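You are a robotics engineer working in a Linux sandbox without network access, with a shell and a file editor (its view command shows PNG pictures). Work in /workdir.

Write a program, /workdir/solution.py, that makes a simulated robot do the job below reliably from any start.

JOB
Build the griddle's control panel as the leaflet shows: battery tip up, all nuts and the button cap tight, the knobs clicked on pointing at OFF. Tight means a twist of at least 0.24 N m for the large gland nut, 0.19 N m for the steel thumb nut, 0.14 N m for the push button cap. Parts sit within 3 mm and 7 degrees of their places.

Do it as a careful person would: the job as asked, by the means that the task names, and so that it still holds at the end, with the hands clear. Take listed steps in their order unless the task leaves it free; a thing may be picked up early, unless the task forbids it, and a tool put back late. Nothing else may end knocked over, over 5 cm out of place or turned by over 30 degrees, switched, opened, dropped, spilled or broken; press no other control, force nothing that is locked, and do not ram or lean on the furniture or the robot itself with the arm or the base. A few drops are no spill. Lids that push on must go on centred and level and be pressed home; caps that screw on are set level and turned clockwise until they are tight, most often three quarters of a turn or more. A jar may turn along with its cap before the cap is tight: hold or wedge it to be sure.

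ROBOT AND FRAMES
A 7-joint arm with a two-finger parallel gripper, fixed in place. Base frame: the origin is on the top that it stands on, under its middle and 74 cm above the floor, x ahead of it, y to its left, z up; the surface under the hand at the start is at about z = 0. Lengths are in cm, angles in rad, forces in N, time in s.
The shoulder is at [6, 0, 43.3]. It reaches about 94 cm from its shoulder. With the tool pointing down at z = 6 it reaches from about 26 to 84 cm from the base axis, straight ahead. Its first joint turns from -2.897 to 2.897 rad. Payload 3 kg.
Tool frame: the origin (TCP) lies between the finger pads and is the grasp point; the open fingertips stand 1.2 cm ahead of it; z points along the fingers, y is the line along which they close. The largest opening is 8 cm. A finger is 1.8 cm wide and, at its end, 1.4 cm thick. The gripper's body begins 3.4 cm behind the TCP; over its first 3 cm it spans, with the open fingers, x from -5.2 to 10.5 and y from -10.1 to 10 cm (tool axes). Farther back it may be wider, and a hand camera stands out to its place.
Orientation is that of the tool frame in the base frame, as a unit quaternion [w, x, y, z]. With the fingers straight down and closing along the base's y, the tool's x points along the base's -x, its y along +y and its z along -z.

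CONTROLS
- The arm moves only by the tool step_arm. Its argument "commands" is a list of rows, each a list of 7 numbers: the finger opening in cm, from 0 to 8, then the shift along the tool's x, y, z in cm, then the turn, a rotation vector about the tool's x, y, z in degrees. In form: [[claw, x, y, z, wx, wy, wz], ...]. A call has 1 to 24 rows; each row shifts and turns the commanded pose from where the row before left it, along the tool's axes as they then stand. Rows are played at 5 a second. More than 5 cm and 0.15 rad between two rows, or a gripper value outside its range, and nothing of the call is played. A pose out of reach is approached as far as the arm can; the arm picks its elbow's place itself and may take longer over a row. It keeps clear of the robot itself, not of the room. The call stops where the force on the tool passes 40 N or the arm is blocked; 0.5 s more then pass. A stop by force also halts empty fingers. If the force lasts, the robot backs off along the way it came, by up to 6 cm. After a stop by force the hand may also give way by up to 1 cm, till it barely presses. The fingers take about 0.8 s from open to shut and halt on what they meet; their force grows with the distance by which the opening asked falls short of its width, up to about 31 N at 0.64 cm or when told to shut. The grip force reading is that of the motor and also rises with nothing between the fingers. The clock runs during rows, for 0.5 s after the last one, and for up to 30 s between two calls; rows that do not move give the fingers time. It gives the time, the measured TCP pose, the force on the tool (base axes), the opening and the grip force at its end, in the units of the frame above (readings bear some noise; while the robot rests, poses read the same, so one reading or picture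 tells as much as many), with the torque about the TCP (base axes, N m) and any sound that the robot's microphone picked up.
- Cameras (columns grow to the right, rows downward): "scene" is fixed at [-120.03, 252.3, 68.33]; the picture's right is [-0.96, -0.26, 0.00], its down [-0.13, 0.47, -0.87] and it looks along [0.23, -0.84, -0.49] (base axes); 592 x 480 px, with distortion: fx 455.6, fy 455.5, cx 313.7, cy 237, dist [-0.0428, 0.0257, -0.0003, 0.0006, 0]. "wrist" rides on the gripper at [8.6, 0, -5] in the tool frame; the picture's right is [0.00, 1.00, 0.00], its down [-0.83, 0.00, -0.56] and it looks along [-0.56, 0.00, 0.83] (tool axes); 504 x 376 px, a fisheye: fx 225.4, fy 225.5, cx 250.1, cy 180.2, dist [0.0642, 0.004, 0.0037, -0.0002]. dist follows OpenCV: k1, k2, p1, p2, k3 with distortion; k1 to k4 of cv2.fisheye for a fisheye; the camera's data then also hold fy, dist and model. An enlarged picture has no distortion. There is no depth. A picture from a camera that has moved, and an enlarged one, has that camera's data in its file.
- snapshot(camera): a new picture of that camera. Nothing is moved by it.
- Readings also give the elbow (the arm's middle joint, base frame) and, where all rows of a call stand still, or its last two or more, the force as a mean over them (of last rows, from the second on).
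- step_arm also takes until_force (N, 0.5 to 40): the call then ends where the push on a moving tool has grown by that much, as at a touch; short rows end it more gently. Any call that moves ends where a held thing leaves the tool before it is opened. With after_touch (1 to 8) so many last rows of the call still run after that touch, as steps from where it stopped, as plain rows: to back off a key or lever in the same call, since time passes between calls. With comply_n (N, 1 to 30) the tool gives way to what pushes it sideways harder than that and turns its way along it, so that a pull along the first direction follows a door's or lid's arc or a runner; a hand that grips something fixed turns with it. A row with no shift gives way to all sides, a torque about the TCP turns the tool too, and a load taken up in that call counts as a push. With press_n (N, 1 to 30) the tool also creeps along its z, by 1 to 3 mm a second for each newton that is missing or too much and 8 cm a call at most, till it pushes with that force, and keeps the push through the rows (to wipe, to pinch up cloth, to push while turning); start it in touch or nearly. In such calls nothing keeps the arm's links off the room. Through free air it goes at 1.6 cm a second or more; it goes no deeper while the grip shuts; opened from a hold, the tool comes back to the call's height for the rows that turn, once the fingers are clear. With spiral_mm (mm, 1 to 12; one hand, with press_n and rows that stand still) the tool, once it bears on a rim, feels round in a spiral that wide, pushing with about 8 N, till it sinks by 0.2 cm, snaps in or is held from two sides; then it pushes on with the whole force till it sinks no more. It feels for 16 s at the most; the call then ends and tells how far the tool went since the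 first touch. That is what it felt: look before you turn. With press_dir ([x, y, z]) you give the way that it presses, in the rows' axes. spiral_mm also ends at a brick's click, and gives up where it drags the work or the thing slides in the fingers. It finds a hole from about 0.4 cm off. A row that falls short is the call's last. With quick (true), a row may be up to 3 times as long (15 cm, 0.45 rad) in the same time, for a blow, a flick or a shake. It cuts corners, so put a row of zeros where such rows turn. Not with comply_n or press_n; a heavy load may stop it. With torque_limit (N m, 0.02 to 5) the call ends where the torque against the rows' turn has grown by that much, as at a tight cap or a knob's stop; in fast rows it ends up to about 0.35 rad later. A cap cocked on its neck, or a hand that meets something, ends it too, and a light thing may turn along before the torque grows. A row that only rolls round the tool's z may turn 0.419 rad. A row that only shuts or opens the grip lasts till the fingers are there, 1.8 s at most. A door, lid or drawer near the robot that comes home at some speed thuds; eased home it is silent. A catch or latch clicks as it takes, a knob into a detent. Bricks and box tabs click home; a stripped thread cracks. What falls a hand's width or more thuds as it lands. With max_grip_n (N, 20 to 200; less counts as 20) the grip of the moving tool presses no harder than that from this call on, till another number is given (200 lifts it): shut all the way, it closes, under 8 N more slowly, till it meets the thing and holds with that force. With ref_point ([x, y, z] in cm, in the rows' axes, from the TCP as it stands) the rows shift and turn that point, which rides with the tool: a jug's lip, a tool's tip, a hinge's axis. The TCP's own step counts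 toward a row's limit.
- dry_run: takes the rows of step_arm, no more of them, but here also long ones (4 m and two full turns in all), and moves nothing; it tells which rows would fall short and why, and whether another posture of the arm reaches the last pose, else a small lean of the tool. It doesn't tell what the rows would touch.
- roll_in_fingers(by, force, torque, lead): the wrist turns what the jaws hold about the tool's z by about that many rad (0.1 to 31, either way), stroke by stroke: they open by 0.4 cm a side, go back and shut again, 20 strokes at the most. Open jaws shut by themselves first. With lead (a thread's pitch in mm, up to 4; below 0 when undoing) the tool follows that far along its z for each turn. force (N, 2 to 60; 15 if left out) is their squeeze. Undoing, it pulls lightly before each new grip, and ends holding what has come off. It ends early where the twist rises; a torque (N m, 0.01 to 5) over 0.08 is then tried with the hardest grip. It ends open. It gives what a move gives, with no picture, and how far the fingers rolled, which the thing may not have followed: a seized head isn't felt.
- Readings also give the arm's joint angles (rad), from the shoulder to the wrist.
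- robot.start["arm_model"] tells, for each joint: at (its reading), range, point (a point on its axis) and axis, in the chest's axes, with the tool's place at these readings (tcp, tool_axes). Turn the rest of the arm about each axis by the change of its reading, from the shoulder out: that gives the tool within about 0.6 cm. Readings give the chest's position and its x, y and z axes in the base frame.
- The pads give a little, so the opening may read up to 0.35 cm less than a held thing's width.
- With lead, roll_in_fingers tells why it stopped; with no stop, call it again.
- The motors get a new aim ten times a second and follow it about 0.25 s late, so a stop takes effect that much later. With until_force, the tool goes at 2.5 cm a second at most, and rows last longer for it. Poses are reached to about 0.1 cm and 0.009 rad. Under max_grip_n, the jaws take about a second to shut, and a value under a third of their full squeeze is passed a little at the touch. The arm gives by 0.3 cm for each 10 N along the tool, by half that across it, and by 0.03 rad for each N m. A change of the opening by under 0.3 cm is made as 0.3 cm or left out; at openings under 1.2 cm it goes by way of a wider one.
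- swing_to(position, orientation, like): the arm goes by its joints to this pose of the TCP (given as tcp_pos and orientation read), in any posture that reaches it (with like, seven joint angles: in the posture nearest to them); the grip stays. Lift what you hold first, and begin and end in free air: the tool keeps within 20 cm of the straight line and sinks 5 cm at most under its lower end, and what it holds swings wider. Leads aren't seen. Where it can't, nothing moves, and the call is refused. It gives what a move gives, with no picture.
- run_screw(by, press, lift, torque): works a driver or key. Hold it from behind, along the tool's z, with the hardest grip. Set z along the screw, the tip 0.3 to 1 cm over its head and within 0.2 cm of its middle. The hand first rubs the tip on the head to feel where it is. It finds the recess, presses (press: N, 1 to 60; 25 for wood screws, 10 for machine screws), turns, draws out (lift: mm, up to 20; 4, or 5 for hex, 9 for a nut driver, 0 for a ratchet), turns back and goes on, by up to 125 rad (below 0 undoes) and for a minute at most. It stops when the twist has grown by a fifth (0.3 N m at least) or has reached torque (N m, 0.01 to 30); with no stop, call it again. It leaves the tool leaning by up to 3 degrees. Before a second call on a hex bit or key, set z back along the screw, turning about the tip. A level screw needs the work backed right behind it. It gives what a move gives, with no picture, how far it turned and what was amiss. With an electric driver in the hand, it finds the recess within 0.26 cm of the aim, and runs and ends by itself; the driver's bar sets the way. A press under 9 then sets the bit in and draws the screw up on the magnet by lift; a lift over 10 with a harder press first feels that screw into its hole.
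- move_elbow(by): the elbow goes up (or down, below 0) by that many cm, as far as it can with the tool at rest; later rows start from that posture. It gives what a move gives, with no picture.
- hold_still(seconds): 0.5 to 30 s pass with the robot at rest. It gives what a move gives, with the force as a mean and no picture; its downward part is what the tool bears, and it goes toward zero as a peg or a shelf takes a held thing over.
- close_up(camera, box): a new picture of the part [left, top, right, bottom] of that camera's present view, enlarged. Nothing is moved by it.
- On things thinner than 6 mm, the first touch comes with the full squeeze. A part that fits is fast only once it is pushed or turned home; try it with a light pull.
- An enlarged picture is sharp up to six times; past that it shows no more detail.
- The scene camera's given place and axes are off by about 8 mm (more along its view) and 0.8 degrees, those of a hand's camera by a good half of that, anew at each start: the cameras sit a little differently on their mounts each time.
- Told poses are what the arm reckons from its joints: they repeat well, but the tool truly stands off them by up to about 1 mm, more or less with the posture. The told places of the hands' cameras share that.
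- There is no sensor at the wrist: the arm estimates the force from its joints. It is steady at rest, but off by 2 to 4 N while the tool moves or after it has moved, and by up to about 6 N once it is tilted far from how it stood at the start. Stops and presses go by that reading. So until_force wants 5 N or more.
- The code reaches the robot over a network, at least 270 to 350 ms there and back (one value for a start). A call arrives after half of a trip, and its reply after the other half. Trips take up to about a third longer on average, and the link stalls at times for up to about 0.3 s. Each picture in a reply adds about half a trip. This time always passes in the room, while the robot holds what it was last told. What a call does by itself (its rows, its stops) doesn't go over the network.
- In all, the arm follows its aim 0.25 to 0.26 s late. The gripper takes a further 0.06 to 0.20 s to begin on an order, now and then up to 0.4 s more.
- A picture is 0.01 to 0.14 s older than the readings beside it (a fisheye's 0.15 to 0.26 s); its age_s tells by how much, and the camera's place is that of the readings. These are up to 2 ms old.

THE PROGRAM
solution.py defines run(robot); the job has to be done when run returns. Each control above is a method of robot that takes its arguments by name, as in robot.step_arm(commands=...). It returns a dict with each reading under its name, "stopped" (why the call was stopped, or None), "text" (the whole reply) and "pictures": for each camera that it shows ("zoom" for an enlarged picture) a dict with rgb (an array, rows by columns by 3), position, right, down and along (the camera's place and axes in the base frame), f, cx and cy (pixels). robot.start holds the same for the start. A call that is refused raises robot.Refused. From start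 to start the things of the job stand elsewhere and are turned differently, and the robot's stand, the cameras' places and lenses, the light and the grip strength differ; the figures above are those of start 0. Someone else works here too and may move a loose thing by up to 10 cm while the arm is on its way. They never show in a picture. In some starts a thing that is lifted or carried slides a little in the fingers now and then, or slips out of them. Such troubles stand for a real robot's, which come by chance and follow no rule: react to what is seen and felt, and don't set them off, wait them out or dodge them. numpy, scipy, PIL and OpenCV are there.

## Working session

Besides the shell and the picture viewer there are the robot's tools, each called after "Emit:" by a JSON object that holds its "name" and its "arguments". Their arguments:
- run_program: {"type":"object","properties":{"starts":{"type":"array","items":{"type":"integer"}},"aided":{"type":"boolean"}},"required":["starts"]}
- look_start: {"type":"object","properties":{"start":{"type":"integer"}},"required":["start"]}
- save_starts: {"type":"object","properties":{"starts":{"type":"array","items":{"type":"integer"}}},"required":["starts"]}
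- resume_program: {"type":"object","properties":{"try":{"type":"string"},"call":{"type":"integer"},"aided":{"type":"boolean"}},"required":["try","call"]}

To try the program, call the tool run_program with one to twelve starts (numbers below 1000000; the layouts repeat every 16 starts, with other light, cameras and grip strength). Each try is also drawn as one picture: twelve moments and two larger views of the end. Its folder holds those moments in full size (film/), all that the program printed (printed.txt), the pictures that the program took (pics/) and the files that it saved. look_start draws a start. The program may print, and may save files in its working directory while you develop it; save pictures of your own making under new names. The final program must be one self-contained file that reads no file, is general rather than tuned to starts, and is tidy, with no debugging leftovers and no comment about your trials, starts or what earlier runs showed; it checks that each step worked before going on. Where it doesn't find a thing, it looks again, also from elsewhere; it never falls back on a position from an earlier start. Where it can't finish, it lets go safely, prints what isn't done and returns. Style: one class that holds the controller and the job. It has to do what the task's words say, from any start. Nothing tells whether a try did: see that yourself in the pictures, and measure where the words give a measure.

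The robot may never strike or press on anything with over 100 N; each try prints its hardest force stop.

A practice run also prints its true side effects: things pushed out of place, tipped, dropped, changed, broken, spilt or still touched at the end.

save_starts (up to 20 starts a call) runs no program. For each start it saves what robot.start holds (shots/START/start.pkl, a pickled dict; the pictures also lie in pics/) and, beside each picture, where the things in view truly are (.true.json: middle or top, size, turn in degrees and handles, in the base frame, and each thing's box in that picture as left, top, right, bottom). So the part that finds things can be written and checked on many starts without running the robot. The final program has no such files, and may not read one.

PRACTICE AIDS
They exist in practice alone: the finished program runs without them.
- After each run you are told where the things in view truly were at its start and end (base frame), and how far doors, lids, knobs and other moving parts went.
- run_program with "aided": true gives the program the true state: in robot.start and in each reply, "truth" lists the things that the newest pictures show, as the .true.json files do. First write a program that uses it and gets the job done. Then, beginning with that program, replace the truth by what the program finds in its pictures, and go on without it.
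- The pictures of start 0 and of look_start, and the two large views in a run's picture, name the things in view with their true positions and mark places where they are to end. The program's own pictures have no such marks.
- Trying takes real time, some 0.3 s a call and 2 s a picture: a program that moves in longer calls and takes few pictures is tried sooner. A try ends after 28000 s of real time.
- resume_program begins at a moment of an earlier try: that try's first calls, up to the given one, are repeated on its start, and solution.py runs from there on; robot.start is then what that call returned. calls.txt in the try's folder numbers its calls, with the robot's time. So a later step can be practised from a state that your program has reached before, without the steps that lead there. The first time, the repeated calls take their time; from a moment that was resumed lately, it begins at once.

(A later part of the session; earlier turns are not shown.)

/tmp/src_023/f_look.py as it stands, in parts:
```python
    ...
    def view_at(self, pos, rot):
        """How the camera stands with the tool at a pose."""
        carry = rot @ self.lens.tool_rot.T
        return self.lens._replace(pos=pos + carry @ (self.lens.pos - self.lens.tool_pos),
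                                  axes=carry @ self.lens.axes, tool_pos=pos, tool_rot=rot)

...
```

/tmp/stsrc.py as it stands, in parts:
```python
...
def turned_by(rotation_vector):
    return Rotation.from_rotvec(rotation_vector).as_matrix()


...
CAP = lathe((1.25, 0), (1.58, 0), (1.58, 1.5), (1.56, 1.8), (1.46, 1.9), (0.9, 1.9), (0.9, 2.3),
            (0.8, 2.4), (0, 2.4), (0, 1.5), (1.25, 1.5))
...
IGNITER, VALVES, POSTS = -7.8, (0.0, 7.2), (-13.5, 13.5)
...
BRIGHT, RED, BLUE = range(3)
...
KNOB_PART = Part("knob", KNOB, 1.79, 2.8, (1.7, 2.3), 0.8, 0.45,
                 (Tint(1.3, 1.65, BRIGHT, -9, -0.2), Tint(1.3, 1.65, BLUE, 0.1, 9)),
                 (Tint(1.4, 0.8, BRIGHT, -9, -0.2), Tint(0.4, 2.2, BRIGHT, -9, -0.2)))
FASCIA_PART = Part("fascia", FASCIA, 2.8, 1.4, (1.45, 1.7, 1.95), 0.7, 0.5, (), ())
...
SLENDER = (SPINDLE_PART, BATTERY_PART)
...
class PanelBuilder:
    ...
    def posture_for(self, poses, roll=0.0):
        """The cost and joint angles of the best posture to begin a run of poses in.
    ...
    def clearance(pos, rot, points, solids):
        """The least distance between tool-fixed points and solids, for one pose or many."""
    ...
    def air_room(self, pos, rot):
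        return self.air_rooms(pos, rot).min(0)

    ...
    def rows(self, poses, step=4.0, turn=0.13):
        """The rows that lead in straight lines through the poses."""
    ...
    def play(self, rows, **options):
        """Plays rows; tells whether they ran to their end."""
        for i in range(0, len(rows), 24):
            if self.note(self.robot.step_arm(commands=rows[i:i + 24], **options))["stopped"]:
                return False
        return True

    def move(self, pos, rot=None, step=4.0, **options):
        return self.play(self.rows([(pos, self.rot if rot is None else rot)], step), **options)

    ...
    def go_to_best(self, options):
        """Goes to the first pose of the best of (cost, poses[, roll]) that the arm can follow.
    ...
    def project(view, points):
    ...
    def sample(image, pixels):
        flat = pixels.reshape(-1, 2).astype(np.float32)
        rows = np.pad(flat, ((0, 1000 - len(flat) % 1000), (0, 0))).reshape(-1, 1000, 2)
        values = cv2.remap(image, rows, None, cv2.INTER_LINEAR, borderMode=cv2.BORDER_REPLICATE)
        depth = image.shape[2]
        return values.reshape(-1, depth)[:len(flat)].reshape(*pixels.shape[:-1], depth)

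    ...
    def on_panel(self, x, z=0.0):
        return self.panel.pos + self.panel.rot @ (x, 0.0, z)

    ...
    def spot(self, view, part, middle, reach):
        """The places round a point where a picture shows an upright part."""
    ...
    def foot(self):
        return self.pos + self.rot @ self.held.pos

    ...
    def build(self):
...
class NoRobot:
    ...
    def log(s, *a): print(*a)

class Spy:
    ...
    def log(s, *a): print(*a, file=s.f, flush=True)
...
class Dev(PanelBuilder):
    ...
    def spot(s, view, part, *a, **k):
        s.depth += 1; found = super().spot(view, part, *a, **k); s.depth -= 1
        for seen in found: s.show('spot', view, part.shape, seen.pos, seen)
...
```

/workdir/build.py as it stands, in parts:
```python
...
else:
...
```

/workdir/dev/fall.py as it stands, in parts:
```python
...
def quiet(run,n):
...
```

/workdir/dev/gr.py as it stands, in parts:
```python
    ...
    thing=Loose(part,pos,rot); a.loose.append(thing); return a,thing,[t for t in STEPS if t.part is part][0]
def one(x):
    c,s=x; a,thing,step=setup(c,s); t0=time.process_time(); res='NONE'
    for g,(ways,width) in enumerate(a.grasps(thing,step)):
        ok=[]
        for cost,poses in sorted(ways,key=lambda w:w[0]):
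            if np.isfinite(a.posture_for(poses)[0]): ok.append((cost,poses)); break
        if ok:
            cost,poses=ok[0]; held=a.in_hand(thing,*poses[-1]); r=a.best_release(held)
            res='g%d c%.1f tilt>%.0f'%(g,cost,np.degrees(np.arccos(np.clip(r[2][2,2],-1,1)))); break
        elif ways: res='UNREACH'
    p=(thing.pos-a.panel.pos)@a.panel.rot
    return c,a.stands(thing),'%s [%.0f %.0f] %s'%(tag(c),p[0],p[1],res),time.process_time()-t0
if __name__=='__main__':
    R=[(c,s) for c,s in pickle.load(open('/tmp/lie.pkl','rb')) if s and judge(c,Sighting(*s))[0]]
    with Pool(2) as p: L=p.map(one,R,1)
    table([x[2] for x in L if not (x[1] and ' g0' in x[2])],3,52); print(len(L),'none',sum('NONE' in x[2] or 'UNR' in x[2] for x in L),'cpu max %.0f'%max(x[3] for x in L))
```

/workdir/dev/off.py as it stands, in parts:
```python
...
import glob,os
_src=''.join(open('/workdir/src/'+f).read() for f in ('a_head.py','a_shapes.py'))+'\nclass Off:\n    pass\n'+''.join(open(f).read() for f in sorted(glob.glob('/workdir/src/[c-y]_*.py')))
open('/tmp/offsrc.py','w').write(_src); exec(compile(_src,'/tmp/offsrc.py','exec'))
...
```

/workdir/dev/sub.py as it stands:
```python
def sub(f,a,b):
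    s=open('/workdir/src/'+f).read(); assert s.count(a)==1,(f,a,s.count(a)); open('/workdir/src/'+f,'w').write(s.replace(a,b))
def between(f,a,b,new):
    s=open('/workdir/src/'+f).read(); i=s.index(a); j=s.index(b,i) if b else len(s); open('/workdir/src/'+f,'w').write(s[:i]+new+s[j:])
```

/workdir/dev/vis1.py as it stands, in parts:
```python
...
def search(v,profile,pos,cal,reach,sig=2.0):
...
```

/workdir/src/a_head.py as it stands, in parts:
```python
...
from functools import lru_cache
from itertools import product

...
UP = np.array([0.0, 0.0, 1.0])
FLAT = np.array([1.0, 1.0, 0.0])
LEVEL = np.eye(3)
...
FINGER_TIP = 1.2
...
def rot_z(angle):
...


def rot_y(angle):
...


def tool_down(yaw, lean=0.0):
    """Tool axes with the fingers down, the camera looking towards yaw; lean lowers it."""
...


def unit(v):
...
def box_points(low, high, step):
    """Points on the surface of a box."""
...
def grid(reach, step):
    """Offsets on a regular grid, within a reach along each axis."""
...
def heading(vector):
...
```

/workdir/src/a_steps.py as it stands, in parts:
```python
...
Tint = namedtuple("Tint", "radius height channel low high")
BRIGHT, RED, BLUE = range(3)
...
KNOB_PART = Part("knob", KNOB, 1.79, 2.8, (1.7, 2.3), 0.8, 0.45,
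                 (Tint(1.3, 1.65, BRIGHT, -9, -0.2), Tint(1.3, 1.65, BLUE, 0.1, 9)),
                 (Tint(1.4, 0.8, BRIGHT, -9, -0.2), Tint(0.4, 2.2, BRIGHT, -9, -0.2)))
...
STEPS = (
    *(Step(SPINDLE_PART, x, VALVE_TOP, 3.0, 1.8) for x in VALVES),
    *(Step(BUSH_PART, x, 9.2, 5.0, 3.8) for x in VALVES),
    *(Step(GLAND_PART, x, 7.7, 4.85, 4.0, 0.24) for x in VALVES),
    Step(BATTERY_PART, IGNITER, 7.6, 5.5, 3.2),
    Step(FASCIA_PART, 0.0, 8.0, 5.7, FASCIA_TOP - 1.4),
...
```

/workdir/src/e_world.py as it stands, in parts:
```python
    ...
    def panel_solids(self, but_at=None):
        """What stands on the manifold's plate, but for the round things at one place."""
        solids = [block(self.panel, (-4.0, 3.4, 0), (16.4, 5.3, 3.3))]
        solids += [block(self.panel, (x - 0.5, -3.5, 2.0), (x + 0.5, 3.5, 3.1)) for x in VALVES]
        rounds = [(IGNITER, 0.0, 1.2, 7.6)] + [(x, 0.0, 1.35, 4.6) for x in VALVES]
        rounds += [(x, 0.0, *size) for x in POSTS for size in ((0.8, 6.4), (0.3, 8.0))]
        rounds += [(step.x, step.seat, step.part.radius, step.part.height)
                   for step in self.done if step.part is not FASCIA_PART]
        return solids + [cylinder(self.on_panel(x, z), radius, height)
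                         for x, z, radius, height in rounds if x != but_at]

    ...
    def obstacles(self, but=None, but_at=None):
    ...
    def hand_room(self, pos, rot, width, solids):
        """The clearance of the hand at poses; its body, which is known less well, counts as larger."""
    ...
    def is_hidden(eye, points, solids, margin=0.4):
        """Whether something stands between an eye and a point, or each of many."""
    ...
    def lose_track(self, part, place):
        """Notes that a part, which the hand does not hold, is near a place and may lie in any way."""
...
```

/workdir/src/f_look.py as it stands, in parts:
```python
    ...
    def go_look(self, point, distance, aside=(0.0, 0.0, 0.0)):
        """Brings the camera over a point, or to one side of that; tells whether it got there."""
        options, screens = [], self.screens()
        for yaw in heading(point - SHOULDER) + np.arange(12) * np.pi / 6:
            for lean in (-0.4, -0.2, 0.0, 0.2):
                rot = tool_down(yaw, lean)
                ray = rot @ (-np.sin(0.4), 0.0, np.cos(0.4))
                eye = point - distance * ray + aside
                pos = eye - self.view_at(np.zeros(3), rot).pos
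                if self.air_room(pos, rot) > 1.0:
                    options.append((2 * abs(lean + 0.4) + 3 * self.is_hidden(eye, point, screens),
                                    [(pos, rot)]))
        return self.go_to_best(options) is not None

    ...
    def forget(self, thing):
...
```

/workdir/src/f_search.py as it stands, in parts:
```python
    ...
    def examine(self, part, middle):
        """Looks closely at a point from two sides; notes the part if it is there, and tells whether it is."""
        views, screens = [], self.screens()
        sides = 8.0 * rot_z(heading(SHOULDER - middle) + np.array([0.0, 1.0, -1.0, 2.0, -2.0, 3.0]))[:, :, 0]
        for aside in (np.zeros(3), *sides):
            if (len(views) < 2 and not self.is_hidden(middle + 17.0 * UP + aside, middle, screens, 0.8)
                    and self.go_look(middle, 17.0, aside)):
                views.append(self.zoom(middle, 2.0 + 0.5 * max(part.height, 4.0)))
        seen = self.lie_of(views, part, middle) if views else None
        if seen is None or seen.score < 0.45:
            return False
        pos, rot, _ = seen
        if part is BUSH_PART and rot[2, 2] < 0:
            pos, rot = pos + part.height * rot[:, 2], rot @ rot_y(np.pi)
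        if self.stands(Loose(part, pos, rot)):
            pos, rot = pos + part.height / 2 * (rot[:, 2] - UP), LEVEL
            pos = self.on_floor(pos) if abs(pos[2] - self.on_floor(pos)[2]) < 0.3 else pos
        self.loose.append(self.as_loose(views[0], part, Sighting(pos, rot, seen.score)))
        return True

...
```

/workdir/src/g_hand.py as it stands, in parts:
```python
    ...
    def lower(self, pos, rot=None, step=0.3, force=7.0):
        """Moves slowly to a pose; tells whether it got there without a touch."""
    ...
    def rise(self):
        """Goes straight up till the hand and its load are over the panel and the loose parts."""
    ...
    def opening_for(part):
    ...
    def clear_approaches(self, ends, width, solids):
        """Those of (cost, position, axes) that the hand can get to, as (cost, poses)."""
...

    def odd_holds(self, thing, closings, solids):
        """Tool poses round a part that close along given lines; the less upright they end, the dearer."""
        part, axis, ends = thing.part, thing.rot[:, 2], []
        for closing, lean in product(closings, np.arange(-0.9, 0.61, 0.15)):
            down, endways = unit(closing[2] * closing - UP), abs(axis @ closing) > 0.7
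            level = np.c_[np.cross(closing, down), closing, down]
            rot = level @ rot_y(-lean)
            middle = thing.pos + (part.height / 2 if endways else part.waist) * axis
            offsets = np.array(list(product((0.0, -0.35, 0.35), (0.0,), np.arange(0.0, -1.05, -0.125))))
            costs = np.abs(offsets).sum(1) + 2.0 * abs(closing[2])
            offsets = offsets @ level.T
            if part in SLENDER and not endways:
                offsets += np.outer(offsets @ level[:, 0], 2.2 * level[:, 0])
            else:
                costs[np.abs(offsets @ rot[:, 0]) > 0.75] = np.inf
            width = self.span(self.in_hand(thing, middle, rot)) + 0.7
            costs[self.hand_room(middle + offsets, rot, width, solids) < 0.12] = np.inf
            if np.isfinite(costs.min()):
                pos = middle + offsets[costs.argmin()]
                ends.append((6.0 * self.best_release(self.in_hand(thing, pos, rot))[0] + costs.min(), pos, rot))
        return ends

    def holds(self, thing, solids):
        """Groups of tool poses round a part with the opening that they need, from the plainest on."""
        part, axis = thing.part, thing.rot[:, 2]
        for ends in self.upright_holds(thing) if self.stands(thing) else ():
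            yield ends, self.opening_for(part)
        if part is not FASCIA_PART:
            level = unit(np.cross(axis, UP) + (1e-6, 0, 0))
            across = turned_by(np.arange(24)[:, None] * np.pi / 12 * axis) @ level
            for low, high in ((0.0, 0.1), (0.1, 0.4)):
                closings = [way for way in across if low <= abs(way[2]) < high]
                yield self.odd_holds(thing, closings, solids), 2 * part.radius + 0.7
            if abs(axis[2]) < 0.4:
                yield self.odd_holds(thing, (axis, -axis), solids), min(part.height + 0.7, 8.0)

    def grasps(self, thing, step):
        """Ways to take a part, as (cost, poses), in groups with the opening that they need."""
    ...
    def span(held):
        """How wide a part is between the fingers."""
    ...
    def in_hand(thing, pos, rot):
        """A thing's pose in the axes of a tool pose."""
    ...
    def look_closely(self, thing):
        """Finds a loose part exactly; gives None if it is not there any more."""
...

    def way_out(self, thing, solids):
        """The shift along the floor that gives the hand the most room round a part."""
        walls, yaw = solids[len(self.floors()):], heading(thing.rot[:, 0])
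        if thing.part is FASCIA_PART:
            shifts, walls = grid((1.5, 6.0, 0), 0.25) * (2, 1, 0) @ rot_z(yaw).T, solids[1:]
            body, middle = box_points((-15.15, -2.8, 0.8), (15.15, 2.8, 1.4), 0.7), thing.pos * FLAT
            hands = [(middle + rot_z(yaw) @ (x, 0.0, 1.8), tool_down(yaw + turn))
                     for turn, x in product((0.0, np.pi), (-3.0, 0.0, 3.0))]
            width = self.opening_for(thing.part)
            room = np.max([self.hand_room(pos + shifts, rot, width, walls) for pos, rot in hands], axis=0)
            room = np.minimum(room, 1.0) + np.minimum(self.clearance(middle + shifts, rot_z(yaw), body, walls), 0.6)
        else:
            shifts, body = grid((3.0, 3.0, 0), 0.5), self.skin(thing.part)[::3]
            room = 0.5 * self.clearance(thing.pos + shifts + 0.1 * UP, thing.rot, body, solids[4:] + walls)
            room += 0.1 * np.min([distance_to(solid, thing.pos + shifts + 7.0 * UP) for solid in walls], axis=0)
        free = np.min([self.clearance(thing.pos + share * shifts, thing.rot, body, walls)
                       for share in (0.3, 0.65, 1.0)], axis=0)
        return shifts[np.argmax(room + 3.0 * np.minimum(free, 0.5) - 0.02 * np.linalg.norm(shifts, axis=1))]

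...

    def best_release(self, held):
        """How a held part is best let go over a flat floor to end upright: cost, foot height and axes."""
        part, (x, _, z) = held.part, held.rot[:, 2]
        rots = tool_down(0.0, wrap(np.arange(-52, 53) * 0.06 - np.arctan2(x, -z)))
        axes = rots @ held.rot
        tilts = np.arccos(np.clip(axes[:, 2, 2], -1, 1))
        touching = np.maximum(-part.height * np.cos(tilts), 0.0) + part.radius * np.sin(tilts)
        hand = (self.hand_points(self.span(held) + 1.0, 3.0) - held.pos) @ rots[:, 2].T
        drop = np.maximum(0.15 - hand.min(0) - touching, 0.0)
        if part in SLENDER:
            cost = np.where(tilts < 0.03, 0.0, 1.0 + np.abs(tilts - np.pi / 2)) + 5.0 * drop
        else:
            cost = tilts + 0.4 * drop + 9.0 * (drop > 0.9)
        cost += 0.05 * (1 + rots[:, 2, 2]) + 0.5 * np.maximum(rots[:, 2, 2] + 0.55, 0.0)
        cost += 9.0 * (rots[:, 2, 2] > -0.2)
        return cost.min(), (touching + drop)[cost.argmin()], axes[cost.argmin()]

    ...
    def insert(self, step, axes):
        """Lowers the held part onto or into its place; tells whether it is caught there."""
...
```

```bash
cd /workdir; cp -r src /tmp/src_029; python - <<'E'
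import sys; sys.path.insert(0,'dev')
from sub import *
sub('a_head.py','from itertools import product','from itertools import islice, product')
between('f_look.py','''            for lean in (-0.4, -0.2, 0.0, 0.2):
                rot = tool_down(yaw, lean)''','''        return self.go_to_best(options) is not None''','''            for lean in (-0.4, -0.2, 0.0, 0.2):
                rot = tool_down(yaw, lean)
                ray, farther = rot @ (-np.sin(0.4), 0.0, np.cos(0.4)), np.arange(5.0)
                eyes = point + aside - (distance + farther[:, None]) * ray
                places = eyes - self.view_at(np.zeros(3), rot).pos
                for k in np.flatnonzero(self.air_room(places, rot) > 1.0)[:1]:
                    cost = 2 * abs(lean + 0.4) + 0.3 * farther[k] + 3 * self.is_hidden(eyes[k], point, screens)
                    options.append((cost, [(places[k], rot)]))
''')
sub('e_world.py','(16.4, 5.3, 3.3)','(15.8, 5.3, 3.3)')
sub('f_search.py','seen.score < 0.45:','seen.score < (0.35 if part is KNOB_PART else 0.45):')
between('g_hand.py','    def odd_holds(','    def holds(','''    def odd_holds(self, thing, closings, solids):
        """Tool poses round a part that close along given lines; the less upright they end, the dearer."""
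        part, axis, ends = thing.part, thing.rot[:, 2], []
        for closing, lean in product(closings, np.arange(-0.9, 0.61, 0.15)):
            down, endways = unit(closing[2] * closing - UP), abs(axis @ closing) > 0.7
            level = np.c_[np.cross(closing, down), closing, down]
            rot, long = level @ rot_y(-lean), 2.2 if part in SLENDER and not endways else 1.0
            middle = thing.pos + (part.height / 2 if endways else part.waist) * axis
            offsets = grid((0.7, 0.0, 0.0), 0.35) + np.arange(0.0, 1.55, 0.125)[:, None, None] * -UP
            offsets = offsets.reshape(-1, 3)
            costs, offsets = np.abs(offsets).sum(1) + 2.0 * abs(closing[2]), offsets * (long, 1, 1) @ level.T
            band = np.linspace(-0.45, 0.45, 7)[:, None] * (long * axis if not endways else down)
            band = (band - endways * min(0.35 * part.radius, 0.3) * down - offsets[:, None]) @ rot
            bites = np.sum((np.abs(band[..., 0]) < 0.75) & (np.abs(band[..., 2] - 0.2) < 0.85), axis=1)
            costs, offsets = (costs + 0.15 * (7 - bites))[bites > 2], offsets[bites > 2]
            width = self.span(self.in_hand(thing, middle, rot)) + 0.7
            costs[self.hand_room(middle + offsets, rot, width, solids) < 0.12] = np.inf
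            if np.isfinite(costs.min()):
                pos = middle + offsets[costs.argmin()]
                ends.append((6.0 * self.best_release(self.in_hand(thing, pos, rot))[0] + costs.min(), pos, rot))
        return ends

''')
between('g_hand.py','    def way_out(','    def best_release(','''    def ways_out(self, thing, solids):
        """Shifts along the floor that give the hand more room round a part, as (cost, shift)."""
        part, axis = thing.part, thing.rot[:, 2]
        if part is FASCIA_PART:
            yaw, girth = heading(thing.rot[:, 0]), 0.0
            shifts, lowest = grid((1.5, 6.0, 0), 0.25) * (2, 1, 0) @ rot_z(yaw).T, 0.6
            core = thing.pos * FLAT + box_points((-15.15, -2.8, 0.8), (15.15, 2.8, 1.4), 0.7) @ rot_z(yaw).T
            hands = [(thing.pos * FLAT + rot_z(yaw) @ (x, 0.0, 1.8), tool_down(yaw + turn))
                     for turn, x in product((0.0, np.pi), (-3.0, 0.0, 3.0))]
        else:
            shifts, girth = grid((8.0, 8.0, 0), 1.0) @ self.panel.rot.T, part.radius
            lowest = (thing.pos + self.skin(part) @ thing.rot.T)[:, 2].min()
            core = thing.pos + np.linspace(0.3, part.height - 0.3, 7)[:, None] * axis
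            hands = [(thing.pos + part.waist * axis + 0.7 * UP, tool_down(heading(axis) + turn))
                     for turn in np.arange(0, 2 * np.pi, np.pi / (3 if abs(axis[2]) > 0.9 else 1))]
        walls = [solid for solid in solids if solid.centre[2] + solid.half[2] > lowest + 0.5]
        room = np.max([self.hand_room(pos + shifts, rot, self.opening_for(part), walls) for pos, rot in hands], axis=0)
        gaps = np.array([self.clearance(share * shifts, LEVEL, core, walls) - girth
                         for share in np.linspace(0.2, 1.0, 6)])
        lengths = np.linalg.norm(shifts, axis=1)
        worth = (np.minimum(room, 1.0) + np.minimum(gaps[-1], 0.6) + 3.0 * np.minimum(gaps.min(0), 0.5)
                 - 0.03 * lengths)
        return [(8.0 * (worth.max() - worth[k]), shifts[k] + 0.6 * unit(shifts[k]))
                for k in np.argsort(-worth)[:12] if worth[k] > worth[lengths.argmin()]]

    def touches(self, thing):
        """Tool poses with the fingertips in the fascia's valve holes or on top of another part."""
        part = thing.part
        if part is FASCIA_PART:
            points = [(0.0, thing.pos + thing.rot @ (np.mean(VALVES), 0.0, 0.85))]
            hands = [(-5.0 * abs(lean), tool_down(heading(thing.rot[:, 1]) + turn, lean))
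                     for turn, lean in product((0.0, np.pi), (-0.4, 0.4, -0.25, 0.25))]
        else:
            skin = thing.pos + self.skin(part) @ thing.rot.T
            top, beside = skin[skin[:, 2] > skin[:, 2].max() - 0.1].mean(0), 0.9 * rot_z(np.arange(5) * 1.26)[:, 0]
            if part in SLENDER:
                top = thing.pos + part.height / 2 * thing.rot[:, 2] + part.radius * UP
                beside = np.outer((-0.3, -0.15, 0.15, 0.3), part.height * thing.rot[:, 2])
            points = [(0.0, top)] + [(1.0, top + offset) for offset in beside]
            hands = [(4.0 * abs(lean), tool_down(yaw, lean))
                     for yaw, lean in product(np.arange(16) * np.pi / 8, (0.0, -0.3, 0.3, -0.6))]
        ends = []
        for (off, point), (cost, rot) in product(points, hands):
            tips = FINGER_TIP * abs(rot[2, 2]) + 0.9 * abs(rot[2, 0])
            ends.append((off + cost + self.variety * self.dice.random(),
                         point - 0.5 * rot[:, 2] * FLAT + tips * UP, rot))
        return sorted(ends, key=lambda end: end[0])

    def drag(self, thing):
        """Draws a part that the fingers cannot get round to where there is more room."""
        solids, by_holes, options = self.obstacles(but=thing), thing.part is FASCIA_PART, []
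        width, shifts = np.ptp(VALVES) - 1.4 if by_holes else 0.0, self.ways_out(thing, solids)
        for cost, poses in islice(self.clear_approaches(self.touches(thing), width, solids), 30):
            pos, rot = poses[-1]
            for loss, shift in shifts:
                if self.hand_room(np.linspace(pos, pos + shift, 6)[1:], rot, width, solids).min() > 0.15:
                    pushing = by_holes and rot[:, 2] @ shift > 0
                    options.append((cost + loss + 4.0 * pushing, poses + [(pos + shift, rot)]))
                    break
        poses = self.go_to_best(options)
        seen = poses and self.look_closely(thing)
        if not seen or np.linalg.norm(seen.pos - thing.pos) > 0.6:
            return
        back, over, pos, end = (pos + seen.pos - thing.pos for pos, _ in poses)
        rot, self.claw = (seen.rot @ thing.rot.T if by_holes else LEVEL) @ poses[0][1], width
        if self.lower(over, rot, 0.5):
            self.lower(pos - 0.5 * UP, rot, 0.1, 6.0)
            if by_holes:
                self.move(self.pos + 0.15 * UP)
            self.lower(self.pos + end - pos, force=12.0)
        self.play(self.rows([(place + (self.pos - over) * FLAT, rot) for place in (over + 0.3 * UP, back)], 2.0))
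        self.rise()
        if not by_holes:
            self.forget(seen)
            self.lose_track(thing.part, end)

''')
E
cat >> dev/gr.py <<'E'
E
python - <<'E'
s=open('/workdir/dev/gr.py').read()
s=s.replace("""    p=(thing.pos-a.panel.pos)@a.panel.rot
""","""    if res in ('NONE','UNREACH'): res+=' '+dragged(a,thing,step)
    p=(thing.pos-a.panel.pos)@a.panel.rot
""").replace("def one(x):","""def graspable(a,thing,step):
    return any(np.isfinite(a.posture_for(poses)[0]) for ways,w in a.grasps(thing,step) for c,poses in sorted(ways,key=lambda w:w[0])[:12])
def dragged(a,thing,step):
    got=[]
    def gb(options):
        got.extend([p for c,p in sorted(options,key=lambda o:o[0]) if np.isfinite(a.posture_for(p)[0])][:1])
    a.go_to_best=gb; a.drag(thing)
    if not got: return 'nodrag'
    sh=got[0][3][0]-got[0][2][0]; a.forget(thing); t=thing._replace(pos=thing.pos+sh); a.loose.append(t)
    return 'drag %.1f %.1f %s'%(*(sh@a.panel.rot)[:2],graspable(a,t,step))
def one(x):""").replace("3,52","3,58")
s=s.replace("    with Pool(2)","""    for run,n,name,pos,tilt,yaw in (('030_start3',75,'valve spindle',(38.36,-0.46,2.03),80.5,-155.8),('030_start8',174,'seal bush',(26.75,16.53,1.2),0,0),('030_start11',593,'thumb nut',(23.03,1.09,1.11),90.1,-54.9),('030_start6',378,'thumb nut',(16.24,-24.48,1.9),180,180),('030_start6',363,'thumb nut',(18.97,-22.04,0.98),46.6,-148.2),('030_start11',231,'knob',(28.98,1.58,1.39),0,136)):
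        R.append((dict(run=run,close=[n],part=name,truth=dict(tilt=tilt,centre=pos)),(np.array(pos),rot_z(np.radians(yaw))@rot_y(np.radians(tilt)))))
    with Pool(2)""")
open('/workdir/dev/gr.py','w').write(s)
E
time python dev/gr.py
```

```text
1:105 indle t80 z1.4 [-2 7] NONE drag -8.6 -0.0 True       | 1:141  bush t53 z8.1 [-7 0] g0 c2.8 tilt>0                 | 1:159 gland t90 z2.8 [-1 -2] g1 c10.2 tilt>65             
1:177 gland t150 z1.6 [-8 8] g0 c12.0 tilt>83              | 1:194 ttery t109 z1.9 [-26 19] g0 c9.2 tilt>86             | 1:215 thumb t0 z1.2 [22 -4] g2 c2.7 tilt>0                
1:237 thumb t49 z1.4 [22 -3] g0 c4.2 tilt>0                | 1:290 bezel t26 z1.5 [22 -1] g0 c2.3 tilt>0                | 1:309 knob t140 z3.4 [4 2] g0 c11.1 tilt>69               
10:68 indle t93 z0.7 [-19 13] g0 c9.1 tilt>89              | 10:87 indle t104 z1.7 [-39 13] g0 c4.1 tilt>0              | 10:161 gland t90 z2.8 [-12 -4] NONE drag 7.6 -1.1 False   
10:204 thumb t0 z2.0 [-11 1] NONE drag -0.0 3.6 True       | 10:222 thumb t90 z1.5 [19 -2] g1 c7.1 tilt>34              | 10:312 knob t134 z1.8 [22 6] g0 c6.4 tilt>52              
13:66 indle t81 z1.8 [-21 14] g0 c9.9 tilt>89              | 13:105  bush t0 z2.0 [-3 -1] NONE drag -4.3 8.5 True       | 13:143 gland t34 z2.8 [-4 0] g1 c3.4 tilt>0               
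13:161 gland t50 z6.8 [-14 0] g0 c1.7 tilt>0               | 13:197 thumb t90 z2.3 [-3 -2] NONE drag -6.4 8.5 True      | 13:218 thumb t180 z1.2 [24 -5] NONE drag 0.0 4.6 True     
13:240 n cap t33 z4.8 [-4 -0] g1 c3.5 tilt>0               | 13:316 knob t134 z1.8 [23 10] g0 c7.7 tilt>52              | 2:110 indle t93 z0.7 [-15 8] g2 c10.3 tilt>90             
2:154 gland t180 z0.9 [-8 -9] g0 c13.0 tilt>96             | 2:190 ttery t90 z0.7 [-31 12] g2 c9.3 tilt>90              | 2:221 thumb t90 z2.3 [-15 2] g2 c11.5 tilt>90             
2:242 thumb t0 z1.2 [22 5] g1 c2.6 tilt>0                  | 2:305 bezel t180 z2.0 [4 -4] g0 c13.6 tilt>96              | 4:90 indle t90 z1.9 [-23 9] g0 c8.0 tilt>76               
4:132 gland t90 z2.8 [-10 2] g1 c6.2 tilt>24               | 4:191 thumb t90 z2.3 [-6 1] g0 c4.5 tilt>21                | 4:248 bezel t23 z2.3 [4 2] NONE drag -2.1 -8.6 True       
4:305 knob t33 z3.3 [9 2] NONE nodrag                      | 7:87 indle t93 z0.7 [-8 9] g2 c9.4 tilt>90                 | 7:164 gland t180 z1.3 [-25 -1] g0 c12.9 tilt>96           
7:221 thumb t5 z1.6 [17 -1] g3 c2.2 tilt>0                 | 7:258 bezel t180 z2.0 [4 -2] NONE drag -1.2 -3.6 False     | 7:294 knob t134 z1.4 [13 8] g1 c15.2 tilt>100             
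3:75 indle t80 z2.0 [-7 4] NONE drag -8.6 1.1 True         | 8:174  bush t0 z1.2 [-2 1] NONE drag -8.6 3.2 True         | 11:593 thumb t90 z1.1 [18 -2] g2 c13.2 tilt>90            
6:378 thumb t180 z1.9 [24 2] g0 c14.4 tilt>103             | 6:363 thumb t46 z1.0 [22 -1] g1 c4.4 tilt>0               
85 none 11 cpu max 45
real	3m44.564s
user	7m16.198s
sys	0m2.499s
```

```bash
cd /workdir; python - <<'E'
import sys; sys.path.insert(0,'dev')
from sub import *
sub('g_hand.py','2.2 if part in SLENDER and not endways','3.2 if part in SLENDER and not endways')
sub('g_hand.py','''            yaw, girth = heading(thing.rot[:, 0]), 0.0
''','''            yaw, girth, ample = heading(thing.rot[:, 0]), 0.0, 1.0
''')
sub('g_hand.py','shifts, girth = grid((8.0, 8.0, 0), 1.0) @ self.panel.rot.T, part.radius','shifts, girth, ample = grid((8.0, 8.0, 0), 1.0) @ self.panel.rot.T, part.radius, 0.5')
sub('g_hand.py','''        worth = (np.minimum(room, 1.0) + np.minimum(gaps[-1], 0.6) + 3.0 * np.minimum(gaps.min(0), 0.5)
                 - 0.03 * lengths)
''','''        worth = (np.minimum(room, ample) + np.minimum(gaps[-1], 0.6) + 3.0 * np.minimum(gaps.min(0), ample / 2)
                 - 0.025 / ample * lengths)
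''')
E
cat > /tmp/kn.py <<'E'
import sys,re; sys.path.insert(0,'/workdir/dev')
from fall import *
K,C=[],[]
for d in sorted(glob.glob('/workdir/runs/02[0-9]*')+glob.glob('/workdir/runs/030*')):
    if not os.path.exists(d+'/log.txt'): continue
    L=open(d+'/log.txt').read(); run=d.split('/')[-1]
    m=re.search(r'spot CAP v(\d+) s\S+ (\S+) (\S+) (\S+)',L)
    if not m: continue
    try: a=quiet(run,int(m[1]))
    except Exception as e: continue
    fl=a.trays[1].pos+0.4*UP+grid((9,11,0),1.0)@a.trays[1].rot.T; a.cardboard=np.median(a.sample(a.v.log,a.project(a.v,fl)),axis=0)
    cap=np.array([float(x) for x in m.groups()[1:]])
    for s in a.spot(a.v,KNOB_PART,a.trays[1].pos,20.0):
        ns=rot_z(heading(a.v.pos-s.pos)+np.linspace(-1,1,5))
        val=[np.median(a.sample(a.v.fields['tints'],a.project(a.v,s.pos+ns@(r,0,2.4)))[:,RED]) for r in (0.5,0.7)]
        (C if np.linalg.norm(s.pos-cap)<1.5 else K).append(val+[s.score])
K,C=np.array(K),np.array(C); print(len(K),np.sort(K[:,:2],0)[-5:].T,len(C),np.sort(C[:,:2],0)[:5].T,C[:,2].max())
E
python /tmp/kn.py
```

```text
70 [[ 0.12  0.14  0.14  0.15  0.16]
 [-0.06 -0.05 -0.04  0.    0.02]] 35 [[0.72 0.73 0.73 0.73 0.73]
 [0.69 0.71 0.71 0.72 0.72]] 0.8814056698030064
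```

```bash
cd /workdir; python - <<'E'
import sys; sys.path.insert(0,'dev')
from sub import *
sub('a_steps.py','''(Tint(1.3, 1.65, BRIGHT, -9, -0.2), Tint(1.3, 1.65, BLUE, 0.1, 9)),''','''(Tint(1.3, 1.65, BRIGHT, -9, -0.2), Tint(1.3, 1.65, BLUE, 0.1, 9),
                  Tint(0.7, 2.4, RED, -9, 0.35)),''')
E
cat > dev/inject.py <<'E'

def drop(a, rng, start, step):
    part = step.part
    u = rng.uniform(0, 1) if rng.random() < 0.5 else -1
    goal = a.on_panel(step.x)
    if u < 0:
        a.move(a.pos + (start[2] + rng.uniform(3, 8) - a.foot()[2]) * UP); v = np.array([*rng.normal(0, 0.15, 2), 1.0])
    else:
        pos = (start * (1 - u) + goal * u) * FLAT + (10.0 + a.held.pos[2] + rng.uniform(0, 2.5)) * UP
        v = unit((goal - start) * FLAT) * rng.uniform(0.5, 2.5) * min(1, 5 * u, 5 - 5 * u)
        if part is FASCIA_PART:
            rot = rot_z(rng.normal(0, 0.1)) @ a.rot @ turned_by(rng.normal(0, 0.05, 3)); opts = [(0.0, [(pos - 2 * v, rot), (pos + v, rot)])]
        else: opts = [(0.0, [(pos - 2 * v, tool_down(y, l)), (pos + v, tool_down(y, l))]) for y in np.arange(8) * 0.785 for l in [rng.uniform(-0.2, 0.2)]]
        a.go_to_best([o for o in opts if min(a.air_room(*p) for p in o[1]) > 0.3])
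    d = [float(x) for x in v @ a.rot]; a.lose_track(part, a.pos); a.claw = a.opening_for(part)
    a.play([[0.0, *d, 0, 0, 0], [a.claw, *d, 0, 0, 0], [a.claw, *d, 0, 0, 0], [a.claw, 0, 0, 0, 0, 0, 0]])
    a.log('DROP', part.name, round(u, 2)); a.summary = getattr(a, 'summary', '') + ' !%.1f' % u
    raise Slip

def main(a):
    rng = np.random.default_rng(int(abs(a.pos[0] * 1000 + a.robot.start['joint angles'][0] * 1e5)) + SEED)
    todo = {k for k, s in enumerate(STEPS) if rng.random() < CHANCE.get(s.part.name, OTHER)}
    take = a.take
    def taken(thing, step):
        a.log('KNOWN', thing.part.name, ((thing.pos - a.panel.pos) @ a.panel.rot).round(1), 't%.0f' % np.degrees(np.arccos(np.clip(thing.rot[2, 2], -1, 1))))
        ok = take(thing, step)
        if ok and len(a.done) in todo:
            todo.discard(len(a.done)); drop(a, rng, thing.pos, step)
        return ok
    a.take = taken
    a.build()
SEED, CHANCE, OTHER = 0, {'fascia': 0.5}, 0.4
E
python build.py dev/inject.py
```

```text
2105 lines
```

Emit:
{"name": "run_program", "arguments": {"starts": [0,5,9,12,14,15], "aided": true}}

```text
start 0: the program ran to its end; ended at 982 s after 480 calls; force stops 0; side effects: none; picture: runs/031_start0/film.png
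truly, at the start (base frame, cm): gas manifold middle [24.1, 14.9, 4.0], turned -96.0 degrees; black fascia panel middle [37.7, 14.5, 0.7], turned -85.0 degrees; brass valve spindle middle [38.0, 51.0, 4.1], turned -90.0 degrees; white seal bush middle [21.6, 53.7, 1.2], turned -47.0 degrees; chrome bezel middle [27.5, -8.8, 1.2], turned -137.0 degrees; brass valve spindle middle [38.0, 39.0, 4.1], turned -90.0 degrees; white seal bush middle [24.5, 42.9, 1.2], turned -113.0 degrees; chrome bezel middle [32.3, -21.0, 1.2], turned -78.0 degrees; red igniter battery middle [38.0, 45.0, 2.9], turned -90.0 degrees; large gland nut middle [28.0, 51.2, 1.3], turned -85.0 degrees; steel thumb nut middle [21.3, -8.2, 1.2], turned -90.0 degrees; burner knob middle [34.3, -6.1, 1.8], turned -110.0 degrees; large gland nut middle [19.3, 41.4, 1.3], turned -24.0 degrees; burner knob middle [40.6, -23.0, 1.8], turned 11.0 degrees; control panel leaflet middle [55.4, 14.3, 13.3], turned -89.0 degrees; valve part tray middle [29.5, 45.0, 0.8], turned -90.0 degrees
truly, at the end (base frame, cm): gas manifold middle [24.1, 14.8, 4.0], turned -96.0 degrees; black fascia panel middle [16.8, 20.4, 5.4], turned -63.0 degrees; brass valve spindle middle [23.9, 14.8, 5.5], turned 144.0 degrees; chrome bezel middle [27.5, -8.8, 1.2], turned -137.0 degrees; brass valve spindle middle [23.1, 7.7, 5.5], turned 73.0 degrees; chrome bezel middle [32.3, -21.0, 1.2], turned -78.0 degrees; red igniter battery middle [24.8, 22.6, 5.7], turned -154.0 degrees; large gland nut middle [23.1, 7.7, 4.9], turned -37.0 degrees; steel thumb nut middle [21.3, -8.2, 1.2], turned -90.0 degrees; burner knob middle [34.3, -6.1, 1.8], turned -110.0 degrees; large gland nut middle [23.9, 14.8, 4.9], turned 134.0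 degrees; steel thumb nut middle [21.2, -14.4, 1.2], turned -90.0 degrees; burner knob middle [40.6, -23.0, 1.8], turned 11.0 degrees; push button cap middle [21.2, -21.1, 1.6], turned -90.0 degrees; control panel leaflet middle [55.4, 14.3, 13.3], turned -89.0 degrees; valve part tray middle [29.4, 44.9, 0.8], turned -90.0 degrees
Stopped: no fascia was found.
Not done: fascia, thumb nut, thumb nut, button cap, bezel, bezel, knob, knob.
 !-1.0 spi(2):66 spi:43 bus:38 bus:38 nut:126 nut:160 !0.8 bat(2):95 !1.0 fas(3):286 | calls 463 time 982 cpu 204

start 5: the program ran to its end; ended at 2808 s after 1192 calls; force stops 2, the hardest at 40 N; side effects: none; picture: runs/031_start5/film.png
truly, at the start (base frame, cm): gas manifold middle [32.4, -2.3, 4.0], turned -137.0 degrees; black fascia panel middle [43.3, -12.5, 0.7], turned -132.0 degrees; brass valve spindle middle [67.1, 12.2, 4.1], turned -135.0 degrees; white seal bush middle [58.8, 24.5, 1.2], turned 147.0 degrees; chrome bezel middle [21.2, -23.3, 1.2], turned -112.0 degrees; brass valve spindle middle [58.6, 3.7, 4.1], turned -135.0 degrees; white seal bush middle [54.2, 20.0, 1.2], turned 96.0 degrees; red igniter battery middle [62.3, 2.6, 2.9], turned 40.0 degrees; large gland nut middle [59.7, 17.6, 1.3], turned 63.0 degrees; burner knob middle [22.8, -30.5, 1.8], turned -135.0 degrees; large gland nut middle [48.5, 13.8, 1.3], turned -82.0 degrees; control panel leaflet middle [52.7, -26.3, 13.3], turned -136.0 degrees; valve part tray middle [56.9, 14.0, 0.8], turned -135.0 degrees
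truly, at the end (base frame, cm): gas manifold middle [32.4, -2.3, 4.0], turned -137.0 degrees; black fascia panel middle [32.2, -2.2, 6.0], turned -137.0 degrees; chrome bezel middle [27.0, -7.0, 6.9], turned -81.0 degrees; chrome bezel middle [32.2, -2.2, 6.9], turned -113.0 degrees; steel thumb nut middle [22.3, -11.3, 7.4], turned 15.0 degrees; burner knob middle [32.2, -2.1, 9.3], turned -138.0 degrees; steel thumb nut middle [42.2, 7.0, 7.4], turned 59.0 degrees; burner knob middle [26.9, -7.0, 9.3], turned -136.0 degrees; push button cap middle [38.0, 3.2, 8.1], turned 83.0 degrees; control panel leaflet middle [52.7, -26.3, 13.3], turned -136.0 degrees; valve part tray middle [56.8, 13.9, 0.8], turned -135.0 degrees; knob tray middle [13.8, -27.9, 0.7], turned -135.0 degrees
The control panel is built.
 spi:34 spi:46 bus:47 !0.3 bus(3):189 !-1.0 nut(2):156 !0.4 nut(17):883 !-1.0 bat(2):67 fas(2):115 !0.4 nut(2):255 !0.6 nut(6):535 cap:107 !0.4 bez(2):74 bez(2):62 kno:50 kno:57 | calls 1178 time 2808 cpu 669

start 9: the program ran to its end; ended at 949 s after 419 calls; force stops 0; side effects: none; picture: runs/031_start9/film.png
truly, at the start (base frame, cm): gas manifold middle [38.5, 6.0, 4.0], turned -135.0 degrees; black fascia panel middle [49.5, -5.2, 0.7], turned -136.0 degrees; brass valve spindle middle [73.5, 19.8, 4.1], turned -135.0 degrees; white seal bush middle [69.2, 29.0, 1.2], turned -40.0 degrees; chrome bezel middle [20.3, -16.8, 1.2], turned -94.0 degrees; brass valve spindle middle [65.1, 11.3, 4.1], turned -135.0 degrees; white seal bush middle [60.5, 24.7, 1.2], turned -163.0 degrees; chrome bezel middle [18.5, -25.0, 1.2], turned -45.0 degrees; large gland nut middle [56.8, 31.0, 1.3], turned 19.0 degrees; steel thumb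 nut middle [29.8, -17.0, 1.2], turned -56.0 degrees; burner knob middle [27.5, -25.0, 1.8], turned -117.0 degrees; large gland nut middle [55.2, 17.5, 1.3], turned -154.0 degrees; steel thumb nut middle [14.8, -14.4, 1.2], turned -135.0 degrees; burner knob middle [23.5, -29.8, 1.8], turned -135.0 degrees
truly, at the end (base frame, cm): gas manifold middle [38.5, 6.0, 4.0], turned -135.0 degrees; black fascia panel middle [49.5, -5.2, 0.7], turned -136.0 degrees; brass valve spindle middle [48.3, 36.5, 0.7], turned -74.0 degrees; white seal bush middle [69.1, 29.7, 1.2], turned -39.0 degrees; chrome bezel middle [20.3, -16.8, 1.2], turned -94.0 degrees; brass valve spindle middle [38.3, 6.1, 5.5], turned -59.0 degrees; white seal bush middle [60.6, 25.3, 1.2], turned -161.0 degrees; chrome bezel middle [18.5, -25.0, 1.2], turned -45.0 degrees; red igniter battery middle [69.6, 16.3, 2.9], turned -134.0 degrees; large gland nut middle [56.7, 31.5, 1.3], turned 20.0 degrees; steel thumb nut middle [29.8, -17.0, 1.2], turned -56.0 degrees; burner knob middle [27.5, -25.0, 1.8], turned -117.0 degrees; large gland nut middle [55.4, 17.9, 1.3], turned -153.0 degrees; steel thumb nut middle [14.8, -14.4, 1.2], turned -135.0 degrees; burner knob middle [23.5, -29.8, 1.8], turned -135.0 degrees; push button cap middle [13.4, -19.4, 1.6], turned -162.0 degrees
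SLIP 263 [47.45 33.48 14.58]
Stopped: the valve spindle could not be fitted.
Not done: valve spindle, seal bush, seal bush, gland nut, gland nut, battery, fascia, thumb nut, thumb nut, button cap, bezel, bezel, knob, knob.
 spi:40 !-1.0 spi(20):758 | calls 402 time 949 cpu 261

start 12: the program ran to its end; ended at 1394 s after 589 calls; force stops 0; side effects: none; picture: runs/031_start12/film.png
truly, at the start (base frame, cm): gas manifold middle [31.2, -2.3, 4.0], turned -134.0 degrees; black fascia panel middle [43.4, -14.2, 0.7], turned -135.0 degrees; brass valve spindle middle [66.7, 12.9, 4.1], turned -135.0 degrees; white seal bush middle [67.4, 16.6, 1.2], turned 154.0 degrees; chrome bezel middle [15.8, -22.8, 1.2], turned -133.0 degrees; brass valve spindle middle [58.2, 4.3, 4.1], turned -135.0 degrees; white seal bush middle [54.9, 8.2, 1.2], turned 177.0 degrees; red igniter battery middle [60.1, 16.6, 2.9], turned -100.0 degrees; large gland nut middle [57.8, 22.3, 1.3], turned -16.0 degrees; burner knob middle [23.7, -25.0, 1.8], turned 160.0 degrees; large gland nut middle [47.5, 17.0, 1.3], turned -135.0 degrees; burner knob middle [16.1, -35.3, 1.8], turned -133.0 degrees; control panel leaflet middle [53.8, -25.5, 13.3], turned -137.0 degrees; valve part tray middle [56.4, 14.6, 0.8], turned -135.0 degrees; knob tray middle [13.1, -26.4, 0.7], turned -133.0 degrees; camp grill firebox middle [29.2, 0.2, -11.4], turned -135.0 degrees
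truly, at the end (base frame, cm): gas manifold middle [31.1, -2.3, 4.0], turned -134.0 degrees; black fascia panel middle [34.4, -5.8, 4.3], turned -148.0 degrees; brass valve spindle middle [31.0, -2.1, 5.5], turned -134.0 degrees; chrome bezel middle [15.8, -22.8, 1.2], turned -133.0 degrees; brass valve spindle middle [26.0, -7.3, 5.5], turned 41.0 degrees; chrome bezel middle [11.5, -29.4, 1.2], turned -109.0 degrees; red igniter battery middle [36.3, 3.5, 5.7], turned 142.0 degrees; large gland nut middle [26.0, -7.3, 4.9], turned 47.0 degrees; steel thumb nut middle [10.6, -18.1, 1.2], turned -75.0 degrees; burner knob middle [23.7, -25.0, 1.8], turned 160.0 degrees; large gland nut middle [31.0, -2.1, 4.9], turned -55.0 degrees; steel thumb nut middle [6.9, -20.3, 1.2], turned -133.0 degrees; burner knob middle [16.1, -35.3, 1.8], turned -133.0 degrees; push button cap middle [2.3, -25.2, 1.6], turned -133.0 degrees; control panel leaflet middle [53.8, -25.5, 13.3], turned -137.0 degrees; valve part tray middle [56.4, 14.6, 0.8], turned -135.0 degrees
Stopped: no fascia was found.
Not done: fascia, thumb nut, thumb nut, button cap, bezel, bezel, knob, knob.
 !-1.0 spi(2):132 !0.1 spi(11):450 bus:40 !-1.0 bus(2):66 nut:105 nut:115 !-1.0 bat(2):71 !0.7 fas(3):275 | calls 580 time 1393 cpu 362

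start 14: the program ran to its end; ended at 2612 s after 1020 calls; force stops 0; side effects: none; picture: runs/031_start14/film.png
truly, at the start (base frame, cm): gas manifold middle [28.5, -6.7, 4.0], turned -128.0 degrees; black fascia panel middle [38.2, -18.4, 0.7], turned -130.0 degrees; brass valve spindle middle [62.9, 9.2, 4.1], turned -135.0 degrees; white seal bush middle [57.7, 20.0, 1.2], turned 66.0 degrees; chrome bezel middle [16.6, -27.2, 1.2], turned -28.0 degrees; brass valve spindle middle [54.4, 0.7, 4.1], turned -135.0 degrees; white seal bush middle [48.5, -1.8, 0.8], turned 97.0 degrees; chrome bezel middle [6.9, -33.9, 1.2], turned -138.0 degrees; red igniter battery middle [58.7, 5.0, 2.9], turned -135.0 degrees; large gland nut middle [52.6, 18.1, 1.3], turned 150.0 degrees; steel thumb nut middle [12.0, -22.6, 1.2], turned 156.0 degrees; burner knob middle [19.4, -34.3, 1.8], turned -138.0 degrees; large gland nut middle [40.9, 12.8, 1.3], turned 14.0 degrees; steel thumb nut middle [8.1, -26.0, 1.2], turned -5.0 degrees; burner knob middle [14.4, -40.3, 1.8], turned 90.0 degrees; control panel leaflet middle [51.5, -28.6, 13.3], turned -135.0 degrees
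truly, at the end (base frame, cm): gas manifold middle [28.4, -6.8, 4.0], turned -128.0 degrees; black fascia panel middle [29.9, -12.8, 4.6], turned -147.0 degrees; brass valve spindle middle [28.3, -6.6, 5.5], turned 67.0 degrees; chrome bezel middle [16.6, -27.2, 1.2], turned -28.0 degrees; brass valve spindle middle [23.8, -12.3, 5.5], turned -50.0 degrees; chrome bezel middle [6.9, -33.9, 1.2], turned -138.0 degrees; red igniter battery middle [33.0, -0.4, 5.7], turned 118.0 degrees; large gland nut middle [28.2, -6.6, 4.9], turned -148.0 degrees; steel thumb nut middle [12.0, -22.6, 1.2], turned 156.0 degrees; burner knob middle [19.4, -34.3, 1.8], turned -138.0 degrees; large gland nut middle [23.8, -12.3, 4.9], turned -73.0 degrees; steel thumb nut middle [8.1, -26.0, 1.2], turned -5.0 degrees; burner knob middle [14.4, -40.3, 1.8], turned 90.0 degrees; push button cap middle [0.5, -30.5, 1.6], turned -171.0 degrees; control panel leaflet middle [51.5, -28.6, 13.3], turned -135.0 degrees; valve part tray middle [52.9, 11.4, 0.8], turned -135.0 degrees
Stopped: the fascia could not be fitted.
Not done: fascia, thumb nut, thumb nut, button cap, bezel, bezel, knob, knob.
 !-1.0 spi(2):65 spi:58 bus:36 bus(2):69 !0.7 nut(2):179 nut(3):290 bat:33 !0.7 fas(20):1748 | calls 898 time 2612 cpu 1136

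start 15: the program ran to its end; ended at 1606 s after 732 calls; force stops 0; side effects: none; picture: runs/031_start15/film.png
truly, at the start (base frame, cm): gas manifold middle [32.3, -3.2, 4.0], turned -139.0 degrees; black fascia panel middle [41.1, -12.8, 0.7], turned -135.0 degrees; brass valve spindle middle [66.7, 12.3, 4.1], turned -134.0 degrees; white seal bush middle [64.9, 6.2, 1.2], turned 42.0 degrees; chrome bezel middle [15.8, -23.4, 1.2], turned -168.0 degrees; brass valve spindle middle [58.3, 3.7, 4.1], turned -134.0 degrees; white seal bush middle [55.2, 15.1, 1.2], turned 149.0 degrees; chrome bezel middle [7.0, -33.3, 1.2], turned 60.0 degrees; red igniter battery middle [60.8, 6.0, 2.9], turned 81.0 degrees; large gland nut middle [48.2, 22.0, 1.3], turned -69.0 degrees; steel thumb nut middle [14.7, -15.8, 1.2], turned 58.0 degrees; burner knob middle [22.8, -30.5, 1.8], turned -135.0 degrees; large gland nut middle [44.5, 14.5, 1.3], turned 164.0 degrees; steel thumb nut middle [7.8, -21.5, 1.2], turned -135.0 degrees; burner knob middle [16.4, -36.9, 1.8], turned -135.0 degrees; push button cap middle [3.1, -26.2, 1.6], turned -135.0 degrees
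truly, at the end (base frame, cm): gas manifold middle [32.3, -3.3, 4.0], turned -139.0 degrees; black fascia panel middle [32.2, -3.0, 6.0], turned -139.0 degrees; chrome bezel middle [32.1, -3.1, 6.8], turned -77.0 degrees; chrome bezel middle [26.6, -7.7, 6.8], turned -3.0 degrees; steel thumb nut middle [21.9, -11.9, 7.4], turned -81.0 degrees; burner knob middle [26.7, -7.8, 9.3], turned -141.0 degrees; steel thumb nut middle [42.3, 5.7, 7.4], turned 134.0 degrees; burner knob middle [32.1, -3.1, 9.3], turned -140.0 degrees; push button cap middle [38.0, 2.0, 8.1], turned -94.0 degrees; valve part tray middle [56.3, 13.9, 0.8], turned -134.0 degrees; control panel leaflet middle [49.6, -29.6, 13.3], turned -133.0 degrees
SLIP 185 [44.26 14.46 12.33]
The control panel is built.
 spi:34 spi:37 !0.7 bus(2):82 bus(2):100 nut(2):140 nut:113 bat:30 fas(2):110 !0.1 nut(2):197 !-1.0 nut(2):233 cap:90 bez:40 !0.2 bez(2):80 kno(2):84 !-1.0 kno(2):94 | calls 718 time 1605 cpu 232
```

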